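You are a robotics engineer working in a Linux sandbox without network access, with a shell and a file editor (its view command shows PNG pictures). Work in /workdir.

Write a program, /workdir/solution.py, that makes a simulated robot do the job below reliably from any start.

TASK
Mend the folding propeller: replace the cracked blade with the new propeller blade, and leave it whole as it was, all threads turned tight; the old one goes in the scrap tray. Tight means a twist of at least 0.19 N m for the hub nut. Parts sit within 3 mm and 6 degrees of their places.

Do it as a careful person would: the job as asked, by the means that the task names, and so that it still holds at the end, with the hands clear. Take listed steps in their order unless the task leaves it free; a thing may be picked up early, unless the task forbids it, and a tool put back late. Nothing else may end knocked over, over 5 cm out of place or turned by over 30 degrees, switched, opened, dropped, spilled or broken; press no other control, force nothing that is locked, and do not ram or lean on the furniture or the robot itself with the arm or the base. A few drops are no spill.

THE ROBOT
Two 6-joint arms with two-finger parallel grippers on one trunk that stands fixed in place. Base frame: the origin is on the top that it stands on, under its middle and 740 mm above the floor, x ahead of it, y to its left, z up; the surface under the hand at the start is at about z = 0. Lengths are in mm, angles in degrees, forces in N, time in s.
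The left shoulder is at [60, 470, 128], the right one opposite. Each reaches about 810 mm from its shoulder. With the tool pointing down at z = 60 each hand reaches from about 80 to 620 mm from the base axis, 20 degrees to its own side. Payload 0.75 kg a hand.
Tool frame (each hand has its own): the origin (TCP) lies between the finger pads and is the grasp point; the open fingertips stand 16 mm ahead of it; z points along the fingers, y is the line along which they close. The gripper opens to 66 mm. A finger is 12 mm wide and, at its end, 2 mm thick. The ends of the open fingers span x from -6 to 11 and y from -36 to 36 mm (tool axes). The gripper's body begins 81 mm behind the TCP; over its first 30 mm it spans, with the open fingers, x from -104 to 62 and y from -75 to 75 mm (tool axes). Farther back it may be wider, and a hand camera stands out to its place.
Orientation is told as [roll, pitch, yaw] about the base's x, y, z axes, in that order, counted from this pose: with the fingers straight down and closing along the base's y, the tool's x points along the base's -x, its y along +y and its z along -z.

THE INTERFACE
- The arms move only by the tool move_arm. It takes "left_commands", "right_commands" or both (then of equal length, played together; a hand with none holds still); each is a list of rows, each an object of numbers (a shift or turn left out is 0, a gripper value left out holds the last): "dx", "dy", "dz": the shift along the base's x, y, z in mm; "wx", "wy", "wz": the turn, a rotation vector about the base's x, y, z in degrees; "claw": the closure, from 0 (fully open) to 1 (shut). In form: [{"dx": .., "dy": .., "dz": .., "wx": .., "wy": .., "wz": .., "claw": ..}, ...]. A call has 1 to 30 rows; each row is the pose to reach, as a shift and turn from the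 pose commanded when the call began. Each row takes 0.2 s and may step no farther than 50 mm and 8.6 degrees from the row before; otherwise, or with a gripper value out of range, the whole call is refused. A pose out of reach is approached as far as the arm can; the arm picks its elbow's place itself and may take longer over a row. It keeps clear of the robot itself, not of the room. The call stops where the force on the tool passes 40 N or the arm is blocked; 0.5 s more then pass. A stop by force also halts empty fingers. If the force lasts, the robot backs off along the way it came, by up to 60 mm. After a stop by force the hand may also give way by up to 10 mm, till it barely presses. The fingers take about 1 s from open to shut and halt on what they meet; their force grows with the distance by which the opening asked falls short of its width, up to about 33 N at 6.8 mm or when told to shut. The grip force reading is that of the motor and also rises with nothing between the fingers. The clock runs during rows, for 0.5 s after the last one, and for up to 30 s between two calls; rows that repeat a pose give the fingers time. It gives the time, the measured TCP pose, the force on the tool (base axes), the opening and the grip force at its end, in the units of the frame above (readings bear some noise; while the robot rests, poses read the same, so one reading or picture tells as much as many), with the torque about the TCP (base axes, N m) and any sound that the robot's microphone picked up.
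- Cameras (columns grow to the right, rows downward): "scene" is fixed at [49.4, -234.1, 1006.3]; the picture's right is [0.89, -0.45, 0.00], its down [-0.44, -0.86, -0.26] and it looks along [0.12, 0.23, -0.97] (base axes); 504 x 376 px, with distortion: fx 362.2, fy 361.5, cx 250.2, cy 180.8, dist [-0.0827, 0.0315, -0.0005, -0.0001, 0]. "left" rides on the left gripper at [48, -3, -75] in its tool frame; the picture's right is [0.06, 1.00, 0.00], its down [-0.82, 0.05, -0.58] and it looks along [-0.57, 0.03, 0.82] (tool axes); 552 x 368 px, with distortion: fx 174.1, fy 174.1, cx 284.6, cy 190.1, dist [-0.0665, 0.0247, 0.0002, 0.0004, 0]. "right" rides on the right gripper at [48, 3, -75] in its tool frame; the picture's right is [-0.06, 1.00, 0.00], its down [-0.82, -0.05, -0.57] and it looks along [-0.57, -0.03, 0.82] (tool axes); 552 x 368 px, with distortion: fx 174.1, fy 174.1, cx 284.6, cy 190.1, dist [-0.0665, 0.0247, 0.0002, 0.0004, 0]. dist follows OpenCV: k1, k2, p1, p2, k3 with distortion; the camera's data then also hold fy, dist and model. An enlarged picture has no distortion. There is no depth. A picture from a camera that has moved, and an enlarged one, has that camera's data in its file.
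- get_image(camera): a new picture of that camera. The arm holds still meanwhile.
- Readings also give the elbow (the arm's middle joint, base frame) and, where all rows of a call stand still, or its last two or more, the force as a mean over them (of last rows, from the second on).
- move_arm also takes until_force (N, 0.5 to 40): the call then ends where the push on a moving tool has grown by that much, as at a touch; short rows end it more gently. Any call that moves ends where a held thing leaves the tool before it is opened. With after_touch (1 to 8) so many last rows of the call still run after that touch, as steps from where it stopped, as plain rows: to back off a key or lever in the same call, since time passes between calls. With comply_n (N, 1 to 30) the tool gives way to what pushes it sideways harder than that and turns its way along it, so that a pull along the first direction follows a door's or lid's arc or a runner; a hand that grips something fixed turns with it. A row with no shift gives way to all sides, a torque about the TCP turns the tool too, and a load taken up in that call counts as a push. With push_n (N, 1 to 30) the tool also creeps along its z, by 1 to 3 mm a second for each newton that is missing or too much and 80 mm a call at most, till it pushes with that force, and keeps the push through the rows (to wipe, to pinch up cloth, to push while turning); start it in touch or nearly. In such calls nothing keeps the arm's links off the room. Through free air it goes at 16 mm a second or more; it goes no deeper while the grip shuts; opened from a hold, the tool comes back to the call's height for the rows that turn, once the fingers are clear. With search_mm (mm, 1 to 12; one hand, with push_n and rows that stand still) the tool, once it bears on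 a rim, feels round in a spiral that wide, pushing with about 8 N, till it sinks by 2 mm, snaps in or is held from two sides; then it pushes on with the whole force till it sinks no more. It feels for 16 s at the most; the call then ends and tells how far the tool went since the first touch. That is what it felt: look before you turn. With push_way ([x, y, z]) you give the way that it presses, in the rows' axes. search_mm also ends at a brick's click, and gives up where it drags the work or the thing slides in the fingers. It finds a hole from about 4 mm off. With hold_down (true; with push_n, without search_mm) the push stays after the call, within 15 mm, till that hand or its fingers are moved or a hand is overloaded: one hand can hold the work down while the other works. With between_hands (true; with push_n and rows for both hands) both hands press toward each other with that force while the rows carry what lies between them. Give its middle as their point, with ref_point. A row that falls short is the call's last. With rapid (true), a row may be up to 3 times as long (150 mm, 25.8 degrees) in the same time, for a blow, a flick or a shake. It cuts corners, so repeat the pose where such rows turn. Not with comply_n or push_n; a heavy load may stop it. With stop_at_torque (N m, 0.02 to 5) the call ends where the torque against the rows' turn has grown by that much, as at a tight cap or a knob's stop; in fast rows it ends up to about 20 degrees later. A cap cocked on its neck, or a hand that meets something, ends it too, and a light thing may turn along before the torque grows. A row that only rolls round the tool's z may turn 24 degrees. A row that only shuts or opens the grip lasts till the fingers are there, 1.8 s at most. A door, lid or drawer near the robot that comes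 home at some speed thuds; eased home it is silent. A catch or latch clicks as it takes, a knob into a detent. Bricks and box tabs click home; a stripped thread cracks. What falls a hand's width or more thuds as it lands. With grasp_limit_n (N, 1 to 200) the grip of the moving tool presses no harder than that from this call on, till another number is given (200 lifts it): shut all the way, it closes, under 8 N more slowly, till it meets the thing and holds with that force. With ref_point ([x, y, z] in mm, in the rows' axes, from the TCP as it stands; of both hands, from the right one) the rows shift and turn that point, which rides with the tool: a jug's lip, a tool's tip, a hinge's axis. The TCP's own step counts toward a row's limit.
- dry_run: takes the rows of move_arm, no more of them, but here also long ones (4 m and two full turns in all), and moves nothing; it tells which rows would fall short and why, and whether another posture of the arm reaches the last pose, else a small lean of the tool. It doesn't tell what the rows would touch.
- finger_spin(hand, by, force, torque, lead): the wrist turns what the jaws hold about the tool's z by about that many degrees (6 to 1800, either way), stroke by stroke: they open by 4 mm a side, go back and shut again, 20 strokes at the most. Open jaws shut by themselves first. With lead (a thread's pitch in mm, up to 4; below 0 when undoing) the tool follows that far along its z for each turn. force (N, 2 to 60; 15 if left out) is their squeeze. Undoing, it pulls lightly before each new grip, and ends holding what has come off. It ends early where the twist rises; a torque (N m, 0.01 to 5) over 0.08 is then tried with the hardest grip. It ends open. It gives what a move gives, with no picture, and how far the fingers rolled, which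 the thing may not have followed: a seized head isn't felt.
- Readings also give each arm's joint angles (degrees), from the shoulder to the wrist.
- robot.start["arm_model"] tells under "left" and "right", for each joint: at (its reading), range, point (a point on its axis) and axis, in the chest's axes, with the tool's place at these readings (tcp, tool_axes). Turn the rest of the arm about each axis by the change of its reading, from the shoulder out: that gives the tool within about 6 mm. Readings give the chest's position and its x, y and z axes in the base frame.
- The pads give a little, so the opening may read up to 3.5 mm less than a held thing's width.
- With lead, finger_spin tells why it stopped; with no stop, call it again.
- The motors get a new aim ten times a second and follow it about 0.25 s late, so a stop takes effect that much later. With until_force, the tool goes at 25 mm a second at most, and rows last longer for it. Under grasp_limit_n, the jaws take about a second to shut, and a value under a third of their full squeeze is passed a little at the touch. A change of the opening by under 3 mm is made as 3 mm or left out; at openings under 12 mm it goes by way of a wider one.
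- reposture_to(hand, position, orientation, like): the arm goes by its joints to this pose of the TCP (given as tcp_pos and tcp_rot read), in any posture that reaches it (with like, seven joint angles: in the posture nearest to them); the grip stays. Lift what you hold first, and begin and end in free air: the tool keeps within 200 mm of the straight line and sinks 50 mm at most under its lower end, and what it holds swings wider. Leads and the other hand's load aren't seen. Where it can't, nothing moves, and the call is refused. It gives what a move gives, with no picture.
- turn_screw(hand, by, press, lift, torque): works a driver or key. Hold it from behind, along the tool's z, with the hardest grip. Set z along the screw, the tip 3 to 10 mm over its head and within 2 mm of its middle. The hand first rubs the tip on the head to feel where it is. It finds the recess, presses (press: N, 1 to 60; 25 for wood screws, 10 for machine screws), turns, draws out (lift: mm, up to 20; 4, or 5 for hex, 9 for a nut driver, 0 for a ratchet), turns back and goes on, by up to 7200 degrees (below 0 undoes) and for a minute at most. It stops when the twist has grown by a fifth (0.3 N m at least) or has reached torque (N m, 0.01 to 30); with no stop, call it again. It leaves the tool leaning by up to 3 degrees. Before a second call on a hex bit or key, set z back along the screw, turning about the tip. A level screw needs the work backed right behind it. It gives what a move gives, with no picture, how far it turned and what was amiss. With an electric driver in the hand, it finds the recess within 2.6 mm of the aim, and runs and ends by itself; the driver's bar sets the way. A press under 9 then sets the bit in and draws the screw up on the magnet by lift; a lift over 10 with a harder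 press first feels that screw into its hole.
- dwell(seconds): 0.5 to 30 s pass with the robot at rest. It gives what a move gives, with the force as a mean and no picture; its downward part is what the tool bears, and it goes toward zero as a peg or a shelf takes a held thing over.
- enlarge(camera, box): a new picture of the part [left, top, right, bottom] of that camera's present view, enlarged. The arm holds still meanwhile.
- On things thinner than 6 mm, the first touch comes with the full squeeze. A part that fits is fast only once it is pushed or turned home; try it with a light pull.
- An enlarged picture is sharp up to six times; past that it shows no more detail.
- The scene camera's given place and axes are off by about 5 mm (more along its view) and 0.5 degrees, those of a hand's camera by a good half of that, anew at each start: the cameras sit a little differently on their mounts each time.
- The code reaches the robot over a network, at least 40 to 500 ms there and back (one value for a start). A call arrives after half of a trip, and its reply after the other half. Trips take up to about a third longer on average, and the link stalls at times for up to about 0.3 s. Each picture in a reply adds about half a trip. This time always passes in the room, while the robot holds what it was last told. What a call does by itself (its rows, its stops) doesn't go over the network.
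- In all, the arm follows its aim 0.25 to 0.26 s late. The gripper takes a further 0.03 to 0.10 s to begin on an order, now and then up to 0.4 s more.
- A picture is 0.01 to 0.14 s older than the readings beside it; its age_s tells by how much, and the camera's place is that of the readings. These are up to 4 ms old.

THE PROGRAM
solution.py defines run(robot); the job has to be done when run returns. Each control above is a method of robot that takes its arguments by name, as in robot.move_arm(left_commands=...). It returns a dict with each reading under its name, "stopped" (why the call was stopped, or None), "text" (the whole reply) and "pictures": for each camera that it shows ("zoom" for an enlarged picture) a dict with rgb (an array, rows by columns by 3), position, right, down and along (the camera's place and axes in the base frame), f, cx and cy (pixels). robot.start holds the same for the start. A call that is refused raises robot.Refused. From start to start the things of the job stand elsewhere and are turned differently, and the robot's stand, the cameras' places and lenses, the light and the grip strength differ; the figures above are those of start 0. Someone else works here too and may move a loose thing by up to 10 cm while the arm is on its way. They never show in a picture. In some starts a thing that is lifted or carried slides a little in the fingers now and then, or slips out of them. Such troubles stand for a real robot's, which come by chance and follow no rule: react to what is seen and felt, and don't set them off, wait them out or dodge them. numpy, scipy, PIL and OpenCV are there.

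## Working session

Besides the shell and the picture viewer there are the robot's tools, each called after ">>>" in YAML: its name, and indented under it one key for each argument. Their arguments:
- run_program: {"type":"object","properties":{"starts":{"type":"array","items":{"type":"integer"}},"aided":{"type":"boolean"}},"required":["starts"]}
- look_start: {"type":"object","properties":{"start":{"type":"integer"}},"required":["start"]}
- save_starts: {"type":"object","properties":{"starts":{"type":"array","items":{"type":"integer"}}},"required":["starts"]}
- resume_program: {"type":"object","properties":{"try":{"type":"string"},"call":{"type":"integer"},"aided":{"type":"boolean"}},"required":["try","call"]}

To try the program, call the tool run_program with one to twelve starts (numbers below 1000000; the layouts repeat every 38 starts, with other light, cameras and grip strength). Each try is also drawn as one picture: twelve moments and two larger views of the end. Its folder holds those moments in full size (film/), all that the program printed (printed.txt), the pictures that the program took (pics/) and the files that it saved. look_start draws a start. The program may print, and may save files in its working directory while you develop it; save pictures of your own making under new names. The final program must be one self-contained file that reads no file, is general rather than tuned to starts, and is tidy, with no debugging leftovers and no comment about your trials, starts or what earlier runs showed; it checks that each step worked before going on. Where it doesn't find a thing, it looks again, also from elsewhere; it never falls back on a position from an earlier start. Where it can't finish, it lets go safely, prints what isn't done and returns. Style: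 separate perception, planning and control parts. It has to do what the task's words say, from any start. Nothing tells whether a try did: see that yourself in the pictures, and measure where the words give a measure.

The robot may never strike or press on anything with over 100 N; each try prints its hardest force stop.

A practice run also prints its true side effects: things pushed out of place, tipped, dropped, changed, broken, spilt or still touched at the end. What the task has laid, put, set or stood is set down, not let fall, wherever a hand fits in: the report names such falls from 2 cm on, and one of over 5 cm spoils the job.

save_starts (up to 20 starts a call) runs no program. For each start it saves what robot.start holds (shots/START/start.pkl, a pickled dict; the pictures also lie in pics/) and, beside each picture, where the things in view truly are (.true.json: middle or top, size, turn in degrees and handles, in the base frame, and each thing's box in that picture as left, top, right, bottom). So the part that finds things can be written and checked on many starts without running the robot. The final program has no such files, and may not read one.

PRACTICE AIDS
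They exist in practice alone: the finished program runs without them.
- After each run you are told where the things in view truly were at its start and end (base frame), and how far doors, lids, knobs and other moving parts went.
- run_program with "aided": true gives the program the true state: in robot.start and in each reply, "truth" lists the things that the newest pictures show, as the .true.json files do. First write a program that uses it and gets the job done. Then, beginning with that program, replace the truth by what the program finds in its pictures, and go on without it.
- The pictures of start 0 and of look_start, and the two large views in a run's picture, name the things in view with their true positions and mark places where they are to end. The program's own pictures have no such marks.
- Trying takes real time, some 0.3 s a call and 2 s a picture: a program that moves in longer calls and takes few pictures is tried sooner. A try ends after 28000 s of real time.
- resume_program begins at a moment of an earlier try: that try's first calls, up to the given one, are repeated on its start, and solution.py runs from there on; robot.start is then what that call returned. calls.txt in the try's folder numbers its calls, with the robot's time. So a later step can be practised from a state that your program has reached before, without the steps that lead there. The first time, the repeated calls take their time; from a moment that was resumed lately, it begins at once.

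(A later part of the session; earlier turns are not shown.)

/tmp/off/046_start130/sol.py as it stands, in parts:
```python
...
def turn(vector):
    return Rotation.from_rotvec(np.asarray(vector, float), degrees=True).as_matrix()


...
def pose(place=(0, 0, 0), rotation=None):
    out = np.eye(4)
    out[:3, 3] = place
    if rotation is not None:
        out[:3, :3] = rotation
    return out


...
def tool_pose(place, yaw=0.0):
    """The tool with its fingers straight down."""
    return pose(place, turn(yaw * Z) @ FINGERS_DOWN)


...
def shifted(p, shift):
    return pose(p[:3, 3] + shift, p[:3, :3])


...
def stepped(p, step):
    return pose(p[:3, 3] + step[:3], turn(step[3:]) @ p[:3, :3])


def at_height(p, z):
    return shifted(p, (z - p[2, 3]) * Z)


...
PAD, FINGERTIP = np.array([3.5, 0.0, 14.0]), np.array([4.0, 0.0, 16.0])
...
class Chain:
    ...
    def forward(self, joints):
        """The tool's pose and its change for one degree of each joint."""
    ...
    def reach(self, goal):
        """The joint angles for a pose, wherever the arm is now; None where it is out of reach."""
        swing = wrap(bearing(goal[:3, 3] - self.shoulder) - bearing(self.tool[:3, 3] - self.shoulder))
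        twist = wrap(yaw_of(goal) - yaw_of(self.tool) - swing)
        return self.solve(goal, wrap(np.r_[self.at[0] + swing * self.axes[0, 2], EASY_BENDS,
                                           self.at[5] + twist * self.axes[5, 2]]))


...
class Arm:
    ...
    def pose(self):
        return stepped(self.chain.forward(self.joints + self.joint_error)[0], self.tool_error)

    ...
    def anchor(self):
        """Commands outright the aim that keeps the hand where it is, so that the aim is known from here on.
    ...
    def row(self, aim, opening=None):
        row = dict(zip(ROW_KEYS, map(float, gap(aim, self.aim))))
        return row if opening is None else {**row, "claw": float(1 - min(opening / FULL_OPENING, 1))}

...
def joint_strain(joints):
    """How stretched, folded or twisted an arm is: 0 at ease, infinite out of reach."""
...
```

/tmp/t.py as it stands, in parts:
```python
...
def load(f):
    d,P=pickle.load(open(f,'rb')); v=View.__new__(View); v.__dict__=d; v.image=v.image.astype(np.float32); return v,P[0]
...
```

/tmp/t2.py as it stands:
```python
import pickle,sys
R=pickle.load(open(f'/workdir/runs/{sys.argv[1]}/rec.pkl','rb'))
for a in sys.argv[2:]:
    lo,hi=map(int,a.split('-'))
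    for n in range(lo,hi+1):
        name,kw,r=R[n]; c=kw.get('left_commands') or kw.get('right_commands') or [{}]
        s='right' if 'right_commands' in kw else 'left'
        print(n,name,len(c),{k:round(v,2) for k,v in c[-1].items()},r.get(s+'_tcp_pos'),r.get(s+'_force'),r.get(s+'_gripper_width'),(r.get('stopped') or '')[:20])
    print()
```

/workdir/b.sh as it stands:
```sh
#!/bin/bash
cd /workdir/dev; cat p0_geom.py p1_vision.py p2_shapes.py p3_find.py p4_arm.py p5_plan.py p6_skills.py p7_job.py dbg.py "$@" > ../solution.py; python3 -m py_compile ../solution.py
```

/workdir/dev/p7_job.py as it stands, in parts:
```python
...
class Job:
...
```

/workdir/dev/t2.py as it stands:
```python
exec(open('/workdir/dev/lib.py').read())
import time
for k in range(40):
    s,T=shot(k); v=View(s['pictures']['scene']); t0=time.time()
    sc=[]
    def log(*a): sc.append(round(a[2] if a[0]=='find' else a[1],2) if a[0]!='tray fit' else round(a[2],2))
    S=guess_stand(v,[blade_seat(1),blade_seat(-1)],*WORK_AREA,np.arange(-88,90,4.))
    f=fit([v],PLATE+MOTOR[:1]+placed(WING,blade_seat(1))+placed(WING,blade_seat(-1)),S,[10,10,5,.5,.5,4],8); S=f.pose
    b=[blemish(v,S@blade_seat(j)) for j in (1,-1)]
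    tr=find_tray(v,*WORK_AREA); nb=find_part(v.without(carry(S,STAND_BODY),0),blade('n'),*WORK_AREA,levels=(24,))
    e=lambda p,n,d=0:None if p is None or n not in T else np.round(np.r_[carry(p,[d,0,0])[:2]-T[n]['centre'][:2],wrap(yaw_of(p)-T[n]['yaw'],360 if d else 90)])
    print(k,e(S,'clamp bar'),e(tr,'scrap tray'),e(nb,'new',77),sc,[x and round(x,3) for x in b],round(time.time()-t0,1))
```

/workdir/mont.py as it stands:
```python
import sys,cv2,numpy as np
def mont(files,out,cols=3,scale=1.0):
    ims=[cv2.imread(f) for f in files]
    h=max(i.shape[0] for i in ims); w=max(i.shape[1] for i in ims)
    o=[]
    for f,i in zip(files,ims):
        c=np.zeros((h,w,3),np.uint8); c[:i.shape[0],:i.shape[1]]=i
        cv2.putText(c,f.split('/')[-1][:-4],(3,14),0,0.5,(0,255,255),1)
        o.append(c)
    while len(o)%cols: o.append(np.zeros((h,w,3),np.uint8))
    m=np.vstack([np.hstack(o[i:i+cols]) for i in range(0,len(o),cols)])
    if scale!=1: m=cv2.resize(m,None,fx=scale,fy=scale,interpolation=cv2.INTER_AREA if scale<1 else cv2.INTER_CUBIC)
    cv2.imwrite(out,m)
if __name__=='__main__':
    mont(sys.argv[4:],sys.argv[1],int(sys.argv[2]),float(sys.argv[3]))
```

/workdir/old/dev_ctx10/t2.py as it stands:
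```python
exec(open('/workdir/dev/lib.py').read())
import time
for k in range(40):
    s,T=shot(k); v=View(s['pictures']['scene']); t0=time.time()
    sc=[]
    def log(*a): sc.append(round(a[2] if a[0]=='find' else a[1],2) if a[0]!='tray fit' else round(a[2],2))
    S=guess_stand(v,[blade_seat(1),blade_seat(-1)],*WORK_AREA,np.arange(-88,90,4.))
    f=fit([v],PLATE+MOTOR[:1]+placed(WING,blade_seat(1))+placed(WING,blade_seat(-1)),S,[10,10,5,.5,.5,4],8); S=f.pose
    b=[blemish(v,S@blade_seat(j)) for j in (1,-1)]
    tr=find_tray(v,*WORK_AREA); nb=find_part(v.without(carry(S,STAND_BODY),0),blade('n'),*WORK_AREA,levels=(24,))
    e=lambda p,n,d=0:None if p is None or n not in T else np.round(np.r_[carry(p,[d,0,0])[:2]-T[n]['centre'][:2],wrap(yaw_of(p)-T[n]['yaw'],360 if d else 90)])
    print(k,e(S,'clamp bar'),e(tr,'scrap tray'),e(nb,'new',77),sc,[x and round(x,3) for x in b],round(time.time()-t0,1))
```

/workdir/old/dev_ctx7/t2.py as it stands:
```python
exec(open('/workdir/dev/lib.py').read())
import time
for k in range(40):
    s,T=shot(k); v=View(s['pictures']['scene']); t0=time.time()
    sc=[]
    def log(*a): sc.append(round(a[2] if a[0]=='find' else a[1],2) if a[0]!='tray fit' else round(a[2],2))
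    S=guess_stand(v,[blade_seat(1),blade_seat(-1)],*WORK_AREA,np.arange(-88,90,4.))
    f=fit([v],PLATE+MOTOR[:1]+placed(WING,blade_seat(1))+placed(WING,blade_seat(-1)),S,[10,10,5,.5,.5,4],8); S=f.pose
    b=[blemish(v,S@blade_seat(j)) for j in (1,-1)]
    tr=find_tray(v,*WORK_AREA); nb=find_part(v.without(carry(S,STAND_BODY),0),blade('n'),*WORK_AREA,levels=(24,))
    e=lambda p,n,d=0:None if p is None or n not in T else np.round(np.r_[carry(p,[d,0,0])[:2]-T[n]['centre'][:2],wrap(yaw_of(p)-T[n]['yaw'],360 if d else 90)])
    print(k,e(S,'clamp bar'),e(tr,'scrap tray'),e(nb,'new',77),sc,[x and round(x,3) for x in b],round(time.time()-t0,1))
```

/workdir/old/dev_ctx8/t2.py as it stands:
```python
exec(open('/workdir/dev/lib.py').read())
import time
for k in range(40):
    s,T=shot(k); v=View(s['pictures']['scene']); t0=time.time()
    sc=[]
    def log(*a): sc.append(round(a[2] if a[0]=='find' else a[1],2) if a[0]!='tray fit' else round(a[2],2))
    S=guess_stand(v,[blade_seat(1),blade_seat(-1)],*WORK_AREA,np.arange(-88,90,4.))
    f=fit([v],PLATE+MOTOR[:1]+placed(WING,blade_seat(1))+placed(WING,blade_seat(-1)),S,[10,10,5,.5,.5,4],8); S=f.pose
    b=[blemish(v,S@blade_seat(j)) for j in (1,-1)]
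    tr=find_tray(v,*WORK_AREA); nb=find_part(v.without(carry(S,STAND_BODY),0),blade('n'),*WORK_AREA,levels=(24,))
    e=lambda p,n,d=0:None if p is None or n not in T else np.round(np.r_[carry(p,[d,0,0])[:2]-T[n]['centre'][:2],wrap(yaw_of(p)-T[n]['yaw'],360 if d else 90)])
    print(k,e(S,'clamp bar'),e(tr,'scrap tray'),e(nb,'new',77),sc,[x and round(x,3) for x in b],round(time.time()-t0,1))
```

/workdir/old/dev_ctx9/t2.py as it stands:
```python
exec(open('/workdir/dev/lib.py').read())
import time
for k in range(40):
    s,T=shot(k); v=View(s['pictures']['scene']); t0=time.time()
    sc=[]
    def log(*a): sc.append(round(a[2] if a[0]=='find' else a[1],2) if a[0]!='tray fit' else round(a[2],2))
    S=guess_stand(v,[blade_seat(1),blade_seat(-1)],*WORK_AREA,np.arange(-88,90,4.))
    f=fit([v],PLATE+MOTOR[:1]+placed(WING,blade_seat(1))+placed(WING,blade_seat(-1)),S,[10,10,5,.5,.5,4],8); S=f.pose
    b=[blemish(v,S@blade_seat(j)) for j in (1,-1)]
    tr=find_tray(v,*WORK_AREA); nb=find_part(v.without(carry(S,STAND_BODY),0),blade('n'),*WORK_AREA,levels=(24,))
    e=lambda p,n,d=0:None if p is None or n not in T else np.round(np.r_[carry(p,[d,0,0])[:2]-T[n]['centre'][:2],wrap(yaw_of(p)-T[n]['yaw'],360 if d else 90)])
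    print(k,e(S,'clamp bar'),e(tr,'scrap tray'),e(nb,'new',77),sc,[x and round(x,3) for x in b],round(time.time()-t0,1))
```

```bash
cd /workdir; python3 /tmp/t2.py 049_start157 144-147; python3 - <<'E'
import pickle,glob,re,os
R=pickle.load(open('/workdir/runs/049_start157/rec.pkl','rb'))
print([l for l in R[145][2]['text'].split('\n') if 'reach' in l or 'body' in l])
for f in sorted(glob.glob('/workdir/runs/*/rec.pkl')):
    d=os.path.dirname(f)
    t=open(d+'/log.txt').read()
    ms=[int(m) for m in re.findall(r'#(\d+) STOPPED move_arm [^\n]*left the tool',t)]
    if not ms: continue
    R=pickle.load(open(f,'rb'))
    for n in ms:
        name,kw,r=R[n]; s='right' if 'right_commands' in kw else 'left'
        held=re.findall(r'#(\d+) shut on ([a-z]+ ?[a-z]*?) (?:left|right)',t); held=[h for k,h in held if int(k)<n]
        step=[h for k,h in re.findall(r'#(\d+) ===== ([a-z ]+)',t) if int(k)<=n]
        key={'new blade':'propeller'}.get(held[-1],held[-1]) if held else '?'
        tr=None
        for k in range(n,min(n+12,len(R))):
            T=[(x['centre'],x['yaw'],x['tilt']) for x in R[k][2].get('truth') or [] if key in x['name'] and 'centre' in x and x['centre'][2]!=49]
            if T and R[k][0]=='get_image': tr=T; break
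        hub=[x['centre'][:2] for x in R[0][2].get('truth') or [] if 'spinner' in x['name'] and 'centre' in x]
        print(d[14:],n,step[-1][:22] if step else '',held[-1:],'tcp',r[s+'_tcp_pos'],'hub',hub,'->',tr, 'OK' if 'is mended' in open(d+'/printed.txt').read() else 'FAIL')
E
```

```text
144 move_arm 2 {'dx': 0.0, 'dy': 0.0, 'dz': 0.0, 'wx': 0.0, 'wy': 0.0, 'wz': 0.0, 'claw': 1.0} [147.8, 20.5, 159.0] [0.4, 0.7, -7.9] 0.0 
145 move_arm 15 {'dx': -116.55, 'dy': 21.71, 'dz': -144.36, 'wx': 3.56, 'wy': -1.15, 'wz': -46.04} [50.1, 38.5, 141.7] [-0.4, -19.6, 2.1] 0.0 
146 reposture_to 1 {} [49.9, 38.7, 141.7] [0.2, 6.4, -6.2] 0.0 
147 reposture_to 1 {} [49.9, 38.5, 142.1] [-0.6, 0.8, -3.7] 0.0 

["left hand out of reach, approached as far as the arm can: row 9 (row 9: the arm would meet the robot's body; short by 17.0 mm and 7.0 degrees)"]Traceback (most recent call last):
  File "<stdin>", line 6, in <module>
FileNotFoundError: [Errno 2] No such file or directory: '/workdir/runs/006_start3/log.txt'
```

```bash
cd /workdir; cat > /tmp/nat.py <<'E'
import pickle,glob,re,os,sys
for f in sorted(glob.glob(f'/workdir/runs/{sys.argv[1] if len(sys.argv)>1 else ""}*/rec.pkl')):
    d=os.path.dirname(f)
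    if not os.path.exists(d+'/log.txt'): continue
    t=open(d+'/log.txt').read()
    ms=[int(m) for m in re.findall(r'#(\d+) STOPPED move_arm [^\n]*left the tool',t)]
    if not ms: continue
    R=pickle.load(open(f,'rb'))
    for n in ms:
        name,kw,r=R[n]; s='right' if 'right_commands' in kw else 'left'
        held=re.findall(r'#(\d+) shut on ([a-z]+ ?[a-z]*?) (?:left|right)',t); held=[h for k,h in held if int(k)<n]
        step=[h for k,h in re.findall(r'#(\d+) ===== ([a-z ]+)',t) if int(k)<=n]
        key={'new blade':'propeller'}.get(held[-1],held[-1]) if held else '?'
        tr=None
        for k in range(n,min(n+12,len(R))):
            T=[(x['centre'],x['yaw'],x['tilt']) for x in R[k][2].get('truth') or [] if key in x['name'] and 'centre' in x and x['centre'][2]!=49]
            if T and R[k][0]=='get_image': tr=T; break
        hub=[x['centre'][:2] for x in R[0][2].get('truth') or [] if 'spinner' in x['name'] and 'centre' in x]
        print(d[14:],n,step[-1][:22] if step else '',held[-1:],'tcp',r[s+'_tcp_pos'],'hub',hub,'->',tr, 'OK' if 'is mended' in open(d+'/printed.txt').read() else 'FAIL')
E
python3 /tmp/nat.py
```

```text
013_start3 130  [] tcp [219.6, 45.9, 102.5] hub [[215.0, 50.0]] -> None FAIL
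014_start3 133  [] tcp [219.6, 47.2, 105.9] hub [[215.0, 50.0]] -> None FAIL
021_start0 182 fit the new blade  ['new blade'] tcp [147.4, 234.7, 134.8] hub [[215.0, -50.0]] -> [([159.0, 281.0, 28.0], 30.0, 0)] OK
021_start2 145 put the cracked blade  ['cracked blade'] tcp [170.1, -48.1, 134.5] hub [[165.0, 0.0]] -> [([165.0, -99.0, 54.0], -90.0, 7)] FAIL
027_start24 250 fit the clamp bar  ['clamp bar'] tcp [131.0, 148.2, 134.2] hub [[215.0, 50.0]] -> [([129.0, 149.0, 5.0], -86.0, 0)] OK
027_start29 118 take the clamp bar off ['clamp bar'] tcp [190.8, 93.3, 141.8] hub [[165.0, 50.0]] -> [([292.0, 83.0, 5.0], 4.0, 0)] FAIL
027_start32 138 take the clamp bar off ['clamp bar'] tcp [86.1, 152.9, 139.4] hub [[215.0, 100.0]] -> [([94.0, 115.0, 5.0], -153.0, 180)] OK
028_start29 178 put the cracked blade  ['cracked blade'] tcp [163.3, -130.7, 145.0] hub [[165.0, 50.0]] -> [([165.0, -150.0, 2.0], -40.0, 177)] OK
028_start30 193 take the clamp bar off ['clamp bar'] tcp [237.3, 62.2, 136.1] hub [[165.0, 0.0]] -> [([321.0, -16.0, 12.0], 6.0, 90)] FAIL
029_start30 193 take the clamp bar off ['clamp bar'] tcp [237.3, 62.2, 136.1] hub [[165.0, 0.0]] -> [([321.0, -16.0, 12.0], 6.0, 90)] FAIL
030_start76 144 put the cracked blade  ['cracked blade'] tcp [188.3, -98.5, 138.3] hub [[215.0, -50.0]] -> [([215.0, -142.0, 55.0], -93.0, 7)] OK
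032_start20 221 fit the clamp bar  ['clamp bar'] tcp [125.3, 137.2, 42.2] hub [[215.0, 50.0]] -> [([130.0, 149.0, 5.0], -90.0, 0)] OK
032_start40 144 put the cracked blade  ['cracked blade'] tcp [167.8, -42.8, 78.5] hub [[165.0, 0.0]] -> None OK
032_start45 129 take the clamp bar off ['clamp bar'] tcp [120.0, 126.8, 26.7] hub [[215.0, 0.0]] -> [([126.0, 139.0, 5.0], -90.0, 0)] OK
032_start47 122 take the clamp bar off ['clamp bar'] tcp [217.5, 6.4, 97.4] hub [[215.0, 0.0]] -> [([215.0, 0.0, 58.0], -90.0, 0)] OK
034_start45 127 take the clamp bar off ['clamp bar'] tcp [298.6, 191.4, 42.4] hub [[215.0, 0.0]] -> [([299.0, 201.0, 5.0], -90.0, 0)] OK
034_start50 223 fit the clamp bar  ['clamp bar'] tcp [91.1, 216.6, 141.2] hub [[215.0, 50.0]] -> [([111.0, 239.0, 5.0], -26.0, 0)] OK
035_start77 188 fit the new blade  ['new blade'] tcp [137.3, 243.0, 145.7] hub [[165.0, 0.0]] -> [([146.0, 297.0, 26.0], 50.0, 177)] OK
035_start77 272 fit the clamp bar  ['clamp bar'] tcp [280.6, 184.8, 139.0] hub [[165.0, 0.0]] -> [([267.0, 231.0, 5.0], -99.0, 0)] OK
036_start91 251 fit the clamp bar  ['clamp bar'] tcp [360.4, 144.2, 128.8] hub [[215.0, 0.0]] -> [([378.0, 154.0, 5.0], -89.0, 0)] OK
037_start104 183 fit the new blade  ['new blade'] tcp [203.9, 408.4, 71.9] hub [[215.0, 100.0]] -> [([267.0, 397.0, 28.0], -19.0, 0)] OK
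037_start96 242 fit the clamp bar  ['clamp bar'] tcp [302.1, 188.3, 136.6] hub [[215.0, 50.0]] -> [([363.0, 207.0, 5.0], -87.0, 180)] OK
038_start111 180 fit the new blade  ['new blade'] tcp [223.2, 374.4, 138.6] hub [[215.0, 100.0]] -> [([286.0, 349.0, 2.0], 11.0, 177)] OK
038_start113 186 fit the new blade  ['new blade'] tcp [199.2, 335.8, 77.5] hub [[215.0, 50.0]] -> [([251.0, 347.0, 28.0], 20.0, 0)] OK
039_start111 180 fit the new blade  ['new blade'] tcp [223.2, 374.4, 138.6] hub [[215.0, 100.0]] -> [([286.0, 349.0, 2.0], 11.0, 177)] FAIL
040_start111 180 fit the new blade  ['new blade'] tcp [223.2, 374.4, 138.6] hub [[215.0, 100.0]] -> [([286.0, 349.0, 2.0], 11.0, 177)] FAIL
040_start111 203 fit the new blade  ['new blade'] tcp [204.4, 336.7, 199.7] hub [[215.0, 100.0]] -> [([157.0, 323.0, 2.0], -16.0, 177)] FAIL
041_start111 180 fit the new blade  ['new blade'] tcp [223.2, 374.4, 138.6] hub [[215.0, 100.0]] -> [([286.0, 349.0, 2.0], 11.0, 177)] FAIL
042_start111 180 fit the new blade  ['new blade'] tcp [223.2, 374.4, 138.6] hub [[215.0, 100.0]] -> [([286.0, 349.0, 2.0], 11.0, 177)] OK
043_start77 188 fit the new blade  ['new blade'] tcp [137.3, 243.0, 145.7] hub [[165.0, 0.0]] -> [([146.0, 297.0, 26.0], 50.0, 177)] OK
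043_start77 272 fit the new blade  ['new blade'] tcp [-18.0, 250.2, 147.7] hub [[165.0, 0.0]] -> [([-5.0, 169.0, 4.0], -43.0, 0)] OK
044_start127 121 take the clamp bar off ['clamp bar'] tcp [167.5, -10.4, 110.9] hub [[165.0, 0.0]] -> [([165.0, 0.0, 58.0], -90.0, 0)] FAIL
045_start118 135 take the clamp bar off ['clamp bar'] tcp [277.8, 171.0, 139.2] hub [[215.0, 100.0]] -> [([299.0, 152.0, 5.0], -78.0, 0)] FAIL
046_start130 249 fit the clamp bar  ['clamp bar'] tcp [367.1, 174.8, 40.1] hub [[215.0, 0.0]] -> [([364.0, 177.0, 5.0], -90.0, 0)] OK
046_start133 234 fit the clamp bar  ['clamp bar'] tcp [258.5, 198.8, 40.4] hub [[165.0, 100.0]] -> [([257.0, 202.0, 5.0], -92.0, 0)] OK
047_start20 366 fit the clamp bar  ['clamp bar'] tcp [213.3, 41.5, 131.3] hub [[215.0, 50.0]] -> [([299.0, 76.0, 5.0], -103.0, 0)] OK
047_start24 159 take the clamp bar off ['clamp bar'] tcp [219.0, 48.0, 95.7] hub [[215.0, 50.0]] -> [([215.0, 50.0, 58.0], -90.0, 0)] OK
049_start148 220 put the cracked blade  ['cracked blade'] tcp [399.4, -353.4, 137.3] hub [[215.0, -50.0]] -> [([347.0, -361.0, 22.0], -138.0, 15)] OK
049_start148 336 fit the clamp bar  ['clamp bar'] tcp [298.8, -166.6, 137.6] hub [[215.0, -50.0]] -> [([397.0, -192.0, 5.0], -105.0, 0)] OK
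```

```bash
cd /workdir; python3 - <<'E'
import pickle
R=pickle.load(open('/workdir/runs/049_start160/rec.pkl','rb'))
for n in list(range(158,164))+list(range(168,184))+list(range(214,240)):
    name,kw,r=R[n]; s=kw.get('hand') or ('right' if 'right_commands' in kw else 'left')
    c=kw.get(s+'_commands') or [{}]
    if name in('get_image','enlarge'): continue
    print(n,name,s,len(c),[round(v) for v in c[-1].values()] or [round(v) for v in kw['position']],r.get(s+'_tcp_pos'),r.get(s+'_tcp_rot'),r.get(s+'_joint angles'),[l[60:200] for l in r['text'].split('\n') if 'reach' in l])
E
python3 mont.py /tmp/m.png 2 1.3 runs/049_start160/v158_find.png runs/049_start160/v218_find.png runs/049_start142/v318_side.png runs/049_start142/v321_find.png
```

```text
159 move_arm left 2 [0, 0, 0, 0, 0, 0, 1] [113.5, 19.2, 155.7] [2.7, -0.4, -91.3] [84.4, 19.0, 0.0, 78.1, -2.6, 82.3, -6.7] []
160 move_arm left 14 [-76, 18, -141, 4, -1, -47] [55.9, 38.6, 133.9] [2.1, 1.5, -132.8] [91.7, 15.6, 0.0, 87.3, -2.7, 76.9, -40.5] ["w 9 (row 9: the arm would meet the robot's body; short by 16.0 mm and 4.0 degrees)"]
161 reposture_to left 1 [56, 37, 145] [55.4, 38.3, 133.9] [2.1, 1.4, -132.8] [91.8, 15.6, 0.0, 87.3, -2.6, 76.8, -40.5] []
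162 reposture_to left 1 [55, 37, 145] [55.4, 38.3, 133.9] [2.1, 1.4, -132.8] [91.8, 15.6, 0.0, 87.4, -2.6, 76.7, -40.5] []
163 move_arm left 1 [0, 0, 0, 0, 0, 0, 1] [55.0, 38.2, 133.7] [2.1, 1.2, -132.8] [91.8, 15.6, 0.0, 87.4, -2.5, 76.6, -40.5] []
168 move_arm left 21 [57, 82, 16, -3, 4, 90] [97.5, 114.2, 180.3] [-0.4, -2.7, -1.6] [85.4, -0.1, 0.0, 99.4, -2.6, 80.0, 84.2] []
169 move_arm left 20 [240, 357, 86, 5, 2, 1] [339.5, 474.6, 274.3] [2.8, -0.5, -1.1] [1.0, -14.9, 0.0, 97.2, -2.8, 97.3, -0.4] []
170 move_arm right 2 [0, 0, 0, 0, 0, 0, 1] [336.7, -462.1, 273.1] [2.5, -4.1, 1.4] [-0.3, -17.7, 0.0, 100.0, 2.6, 93.7, -1.5] []
171 move_arm right 22 [-172, 290, -77, -3, -6, 124] [162.6, -176.5, 196.9] [-2.1, -4.5, 125.1] [69.1, -11.5, 0.0, 108.8, 2.6, 78.5, -56.4] []
172 move_arm right 22 [-136, 227, -160, 1, -7, 100] [51.7, 15.4, 147.6] [-4.4, -0.4, -151.2] [90.0, 23.5, 0.0, 72.7, 2.4, 80.1, -119.2] ["ow 15 (row 15: the arm would meet the robot's body; short by 14.0 mm and 5.0 degrees)"]
173 reposture_to right 1 [51, 17, 159] [51.2, 15.4, 147.6] [-4.3, -0.4, -151.1] [90.1, 23.6, 0.0, 72.7, 2.4, 80.1, -119.2] []
174 reposture_to left 1 [338, 474, 283] [341.3, 474.2, 275.7] [2.8, -0.7, -1.1] [1.2, -14.7, 0.0, 96.7, -2.8, 97.3, -0.4] []
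175 reposture_to right 1 [51, 17, 159] [51.2, 15.4, 147.6] [-4.4, -0.4, -151.1] [90.1, 23.6, 0.0, 72.7, 2.4, 80.1, -119.2] []
176 move_arm right 1 [0, 0, 0, 0, 0, 0, 1] [51.2, 15.5, 147.7] [-4.4, -0.3, -151.1] [90.1, 23.6, 0.0, 72.6, 2.4, 80.1, -119.2] []
177 move_arm right 20 [145, -255, 59, -1, 9, -110] [196.0, -234.9, 210.8] [-0.9, -5.3, 99.6] [57.9, -19.5, 0.0, 113.5, 2.9, 81.4, -42.1] []
178 move_arm right 19 [142, -222, 54, 2, 5, -98] [335.5, -459.5, 269.6] [2.8, -4.1, 1.4] [0.0, -18.0, 0.0, 101.0, 2.9, 93.0, -1.2] []
179 move_arm left 1 [0, 0, 0, 0, 0, 0, 0] [340.6, 474.0, 275.7] [2.7, -0.9, -1.1] [1.1, -14.9, 0.0, 96.9, -2.8, 97.2, -0.4] []
180 move_arm left 21 [-266, -404, -112, -4, -1, -1] [74.5, 74.1, 167.7] [-0.5, -3.3, -1.9] [89.5, 7.4, 0.0, 92.3, -3.3, 79.6, 88.2] []
181 move_arm left 20 [-26, -36, -12, 5, -2, -90] [45.9, 37.0, 154.2] [1.9, -1.9, -51.1] [93.1, 15.3, 0.0, 84.0, -2.7, 80.6, 42.4] ["w 12 (row 12: the arm would meet the robot's body; short by 0.0 mm and 7.0 degrees)"]
182 reposture_to left 1 [46, 36, 165] [45.7, 36.8, 154.2] [1.8, -1.9, -51.1] [93.1, 15.3, 0.0, 84.0, -2.6, 80.6, 42.4] []
183 move_arm left 25 [294, 438, 113, 3, 1, 50] [337.7, 474.1, 273.9] [3.0, -0.6, -1.4] [1.3, -15.3, 0.0, 97.6, -3.0, 97.1, -0.5] []
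214 move_arm right 19 [141, -222, 54, 2, 5, -97] [334.1, -459.2, 269.1] [2.9, -4.1, 0.9] [0.1, -18.3, 0.0, 101.3, 3.0, 92.9, -0.7] []
215 move_arm left 1 [0, 0, 0, 0, 0, 0, 0] [341.9, 473.0, 277.8] [2.5, -1.0, -0.7] [1.2, -14.7, 0.0, 96.3, -2.6, 97.5, 0.1] []
216 move_arm left 17 [-1, -389, -113, 0, 0, -41] [339.3, 87.4, 166.7] [2.6, -1.3, -41.4] [55.0, 23.0, 0.0, 69.8, -2.8, 86.6, 13.8] []
217 move_arm left 16 [-297, -51, -11, 1, 0, -50] [44.6, 34.7, 154.0] [2.8, -0.5, -91.9] [93.3, 15.6, 0.0, 83.6, -2.8, 80.5, 1.8] []
219 move_arm left 21 [56, 81, 30, -4, 3, 90] [44.5, 34.4, 154.3] [2.8, -0.6, -90.5] [93.3, 15.6, 0.0, 83.5, -2.8, 80.5, 3.2] ["w 2 (row 2: the arm would meet the robot's body; short by 1.0 mm and 4.0 degrees)"]
220 reposture_to left 1 [44, 32, 165] [44.3, 33.7, 154.9] [2.7, -0.8, -90.5] [93.3, 15.6, 0.0, 83.3, -2.8, 80.5, 3.2] []
221 reposture_to left 1 [43, 31, 166] [44.3, 33.5, 155.0] [2.7, -0.8, -90.5] [93.3, 15.6, 0.0, 83.3, -2.8, 80.5, 3.2] []
222 reposture_to right 1 [334, -461, 278] [335.2, -461.0, 270.7] [2.9, -4.3, 0.4] [-0.2, -18.2, 0.0, 100.9, 3.0, 93.1, -0.5] []
223 move_arm right 1 [0, 0, 0, 0, 0, 0, 1] [335.2, -461.2, 270.8] [2.9, -4.3, 0.4] [-0.3, -18.2, 0.0, 100.9, 3.0, 93.1, -0.5] []
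224 move_arm left 21 [55, 81, 26, -4, 3, 88] [44.0, 32.7, 155.5] [2.6, -1.1, -89.6] [93.3, 15.6, 0.0, 83.2, -2.7, 80.4, 4.1] ["w 2 (row 2: the arm would meet the robot's body; short by 2.0 mm and 5.0 degrees)"]
225 reposture_to left 1 [43, 30, 167] [44.0, 32.6, 155.6] [2.6, -1.1, -89.6] [93.3, 15.6, 0.0, 83.2, -2.7, 80.4, 4.1] []
226 reposture_to left 1 [43, 30, 167] [44.0, 32.5, 155.8] [2.6, -1.1, -89.6] [93.3, 15.6, 0.0, 83.1, -2.7, 80.4, 4.1] []
227 reposture_to right 1 [333, -462, 279] [335.0, -461.6, 270.8] [3.0, -4.4, 0.2] [-0.4, -18.2, 0.0, 100.9, 3.0, 93.0, -0.5] []
228 move_arm right 1 [0, 0, 0, 0, 0, 0, 0] [335.0, -462.0, 271.0] [3.0, -4.4, 0.0] [-0.5, -18.3, 0.0, 100.9, 3.0, 93.0, -0.4] []
229 move_arm left 21 [56, 82, 26, -3, 3, 87] [44.0, 32.1, 156.5] [2.6, -1.2, -89.6] [93.3, 15.6, 0.0, 83.0, -2.7, 80.4, 4.1] ["w 2 (row 2: the arm would meet the robot's body; short by 3.0 mm and 6.0 degrees)"]
230 reposture_to left 1 [43, 30, 168] [43.7, 32.0, 157.2] [2.6, -1.2, -89.6] [93.3, 15.6, 0.0, 82.9, -2.7, 80.5, 4.1] []
231 reposture_to left 1 [43, 30, 168] [43.9, 31.7, 157.7] [2.6, -1.2, -89.6] [93.3, 15.6, 0.0, 82.8, -2.7, 80.6, 4.1] []
232 reposture_to right 1 [333, -463, 279] [334.9, -462.1, 271.3] [3.0, -4.4, 0.0] [-0.5, -18.3, 0.0, 100.9, 3.0, 93.0, -0.4] []
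233 move_arm right 1 [0, 0, 0, 0, 0, 0, 0] [335.0, -462.3, 271.6] [3.0, -4.5, -0.1] [-0.6, -18.3, 0.0, 100.9, 3.0, 93.0, -0.3] []
234 move_arm left 21 [56, 81, 26, -3, 3, 87] [43.8, 31.2, 158.3] [2.6, -1.3, -89.6] [93.3, 15.6, 0.0, 82.7, -2.7, 80.6, 4.1] ["w 2 (row 2: the arm would meet the robot's body; short by 4.0 mm and 6.0 degrees)"]
235 reposture_to right 1 [333, -463, 279] [335.0, -462.4, 271.8] [3.0, -4.5, -0.2] [-0.6, -18.4, 0.0, 100.9, 3.0, 93.1, -0.3] []
236 move_arm right 1 [0, 0, 0, 0, 0, 0, 0] [335.0, -462.4, 272.0] [3.0, -4.5, -0.3] [-0.6, -18.4, 0.0, 100.9, 3.0, 93.0, -0.2] []
237 move_arm left 21 [55, 82, 25, -3, 3, 87] [43.7, 30.9, 158.8] [2.6, -1.4, -89.6] [93.4, 15.6, 0.0, 82.6, -2.7, 80.7, 4.1] ["w 2 (row 2: the arm would meet the robot's body; short by 5.0 mm and 6.0 degrees)"]
238 reposture_to right 1 [333, -463, 280] [335.1, -462.5, 272.2] [3.0, -4.6, -0.4] [-0.7, -18.4, 0.0, 100.8, 3.0, 93.0, -0.2] []
239 move_arm left 21 [55, 82, 25, -3, 4, 87] [43.1, 30.7, 159.2] [2.6, -1.4, -89.6] [93.4, 15.6, 0.0, 82.5, -2.7, 80.7, 4.1] ["w 2 (row 2: the arm would meet the robot's body; short by 4.0 mm and 6.0 degrees)"]
```

View /tmp/m.png

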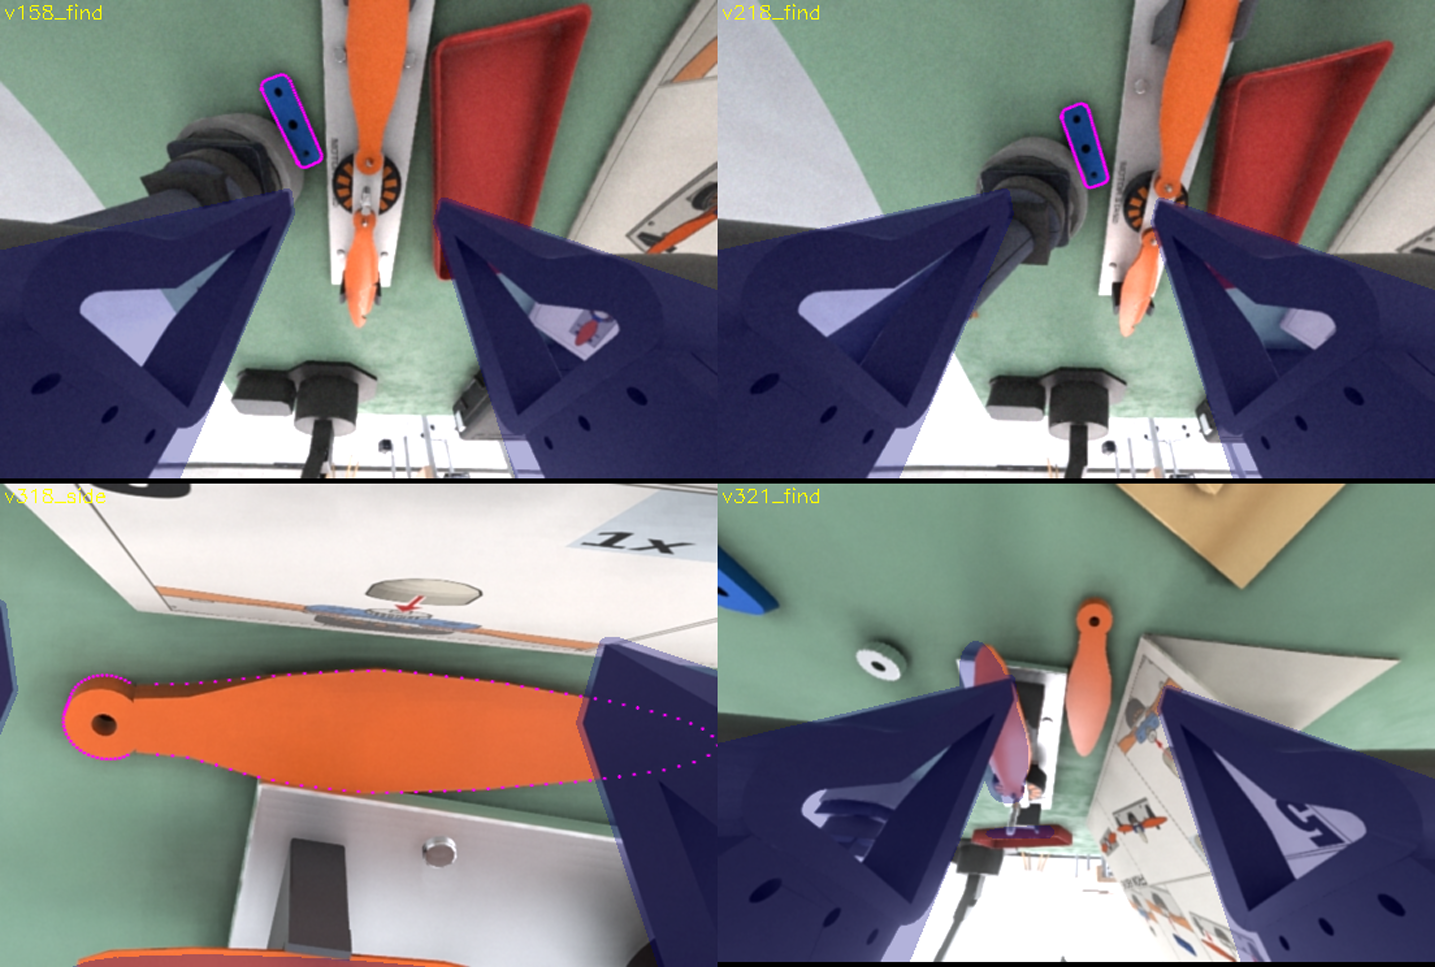

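```bash
cd /workdir; cat > dev/probe.py <<'E'
def run(robot):
    job=Job(robot); out=[]
    print(robot.start['pictures']['scene']['position'])
    for hand,bs in zip(job.hands,([-30,0,30,60,90,135],[-135,-90,-60,-30,0,30])):
        hand.anchor()
        for b in bs:
            way=turn(b*Z)@X
            for lean in (0,20,35):
                for yaw in range(-135,181,45):
                    t=tool_pose(62*way+8*Z,hand.home_yaw+yaw); t=stepped(t,np.r_[0,0,0,lean*np.cross(Z,way)])@pose(-FINGERTIP)
                    if hand.chain.reach(t) is None or joint_strain(hand.chain.reach(t))>25: continue
                    far=at_height(shifted(t,130*way),200); mid=pose(far[:3,3],hand.chain.forward((hand.chain.reach(t)+hand.joints)/2)[0][:3,:3])
                    res=[]
                    for P in ([mid,far,shifted(t,130*way),t],[mid,far,at_height(t,135)]):
                        try: r=robot.dry_run(**{hand.side+'_commands':[hand.row(p) for p in P]})['text']
                        except robot.Refused as e: r='REF '+str(e)
                        res.append(r)
                    out.append((hand.side,b,lean,yaw,t,res))
    pickle.dump(out,open('probe.pkl','wb'))
E
./b.sh probe.py; python3 - <<'E'
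import glob,json,numpy as np
P=np.array([json.load(open(f))['position'] for f in glob.glob('/workdir/shots/*/pics/*scene.json')]); print(P.min(0),P.max(0))
E
```

```text
[ -859.  -1203.8   419.1] [ 108.7  754.2 1513.6]
```

>>> run_program:
  starts: [160]
  aided: true

```text
start 160: the program ran to its end; ended at 38 s after 530 calls; force stops 0; side effects: none; picture: runs/050_start160/film.png
truly, at the start (base frame, mm): propeller blade middle [102.0, 305.0, 28.0], turned 17.0 degrees; propeller blade middle [115.0, 103.0, 49.0], turned 90.0 degrees; clamp bar middle [115.0, 0.0, 57.0], turned -90.0 degrees; spinner middle [115.0, 0.0, 85.0], turned -90.0 degrees; cracked blade middle [115.0, -103.0, 49.0], turned -90.0 degrees; scrap tray top [231.0, 6.0, 4.0], turned -167.0 degrees; field case middle [470.0, -430.0, 38.0], turned -90.0 degrees; parts bin middle [450.0, 510.0, 30.0], turned -90.0 degrees; parts bin middle [450.0, 340.0, 30.0], turned -90.0 degrees; blade rest middle [101.0, 304.0, 12.0], turned -73.0 degrees
truly, at the end (base frame, mm): propeller blade middle [102.0, 305.0, 28.0], turned 17.0 degrees; propeller blade middle [115.0, 103.0, 49.0], turned 90.0 degrees; clamp bar middle [115.0, 0.0, 57.0], turned -90.0 degrees; spinner middle [115.0, 0.0, 85.0], turned -90.0 degrees; cracked blade middle [115.0, -103.0, 49.0], turned -90.0 degrees; scrap tray top [231.0, 6.0, 4.0], turned -167.0 degrees; field case middle [470.0, -430.0, 38.0], turned -90.0 degrees; parts bin middle [450.0, 510.0, 30.0], turned -90.0 degrees; parts bin middle [450.0, 340.0, 30.0], turned -90.0 degrees; blade rest middle [101.0, 304.0, 12.0], turned -73.0 degrees
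[-166.8 -241.9 1110.2]
```

```bash
cd /workdir; ls; ls dev; wc -l dev/p*.py; cat b.sh f.sh show.sh
```

```text
__pycache__
b.sh
dev
f.sh
mont.py
old
pics
runs
shots
show.sh
solution.py
start0
summ.py
base.py
bundle.pkl
chain.py
dbg.py
drop.py
drop2.py
e1.py
e10.py
e11.py
e2.py
e3.py
e4.py
e5.py
e6.py
e7.py
e8.py
e9.py
ed.py
flip.py
j.py
k1.py
k2.py
k3.py
k4.py
l1.py
lib.py
m1.py
m10.py
m11.py
m2.py
m3.py
m4.py
m5.py
m6.py
m7.py
m8.py
m9.py
off.py
p0_geom.py
p1_vision.py
p2_shapes.py
p3_find.py
p4_arm.py
p5_plan.py
p6_skills.py
p7_job.py
pic.py
probe.py
r.py
replay.py
slides.py
slips.py
t1.py
t2.py
t3.py
t4.py
t5.py
tools.py
v1.py
x.py
x0.py
x1.py
   114 dev/p0_geom.py
   309 dev/p1_vision.py
   118 dev/p2_shapes.py
   229 dev/p3_find.py
   286 dev/p4_arm.py
   282 dev/p5_plan.py
   467 dev/p6_skills.py
   252 dev/p7_job.py
    10 dev/pic.py
    19 dev/probe.py
  2086 total
#!/bin/bash
cd /workdir/dev; cat p0_geom.py p1_vision.py p2_shapes.py p3_find.py p4_arm.py p5_plan.py p6_skills.py p7_job.py dbg.py "$@" > ../solution.py; python3 -m py_compile ../solution.py
#!/bin/bash
# final build: no debugging lines
cd /workdir/dev; cat p0_geom.py p1_vision.py p2_shapes.py p3_find.py p4_arm.py p5_plan.py p6_skills.py p7_job.py | grep -v '#DBG' | python3 -c "
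import sys,re
s=sys.stdin.read(); s=re.sub(r'\n{4,}','\n\n\n',s); s=re.sub(r'(?<=[^\n])\n\n(# ={70,}\n# [A-Z])',r'\n\n\n\1',s); open('${1:-/workdir/solution.py}','w').write(s.rstrip()+'\n')"
python3 -m py_compile ${1:-/workdir/solution.py}
#!/bin/bash
# show.sh run from-pattern
sed -n "/$2/,\$p" /workdir/runs/$1/log.txt | grep -v '   fit' | grep -v 'truth \(clamp\|hub\|spinner\|cracked\|scrap\|parts\|field\|leaflet\|blade rest\|copper\)' | grep -v ', 49.0\] ' | cut -c1-190
```

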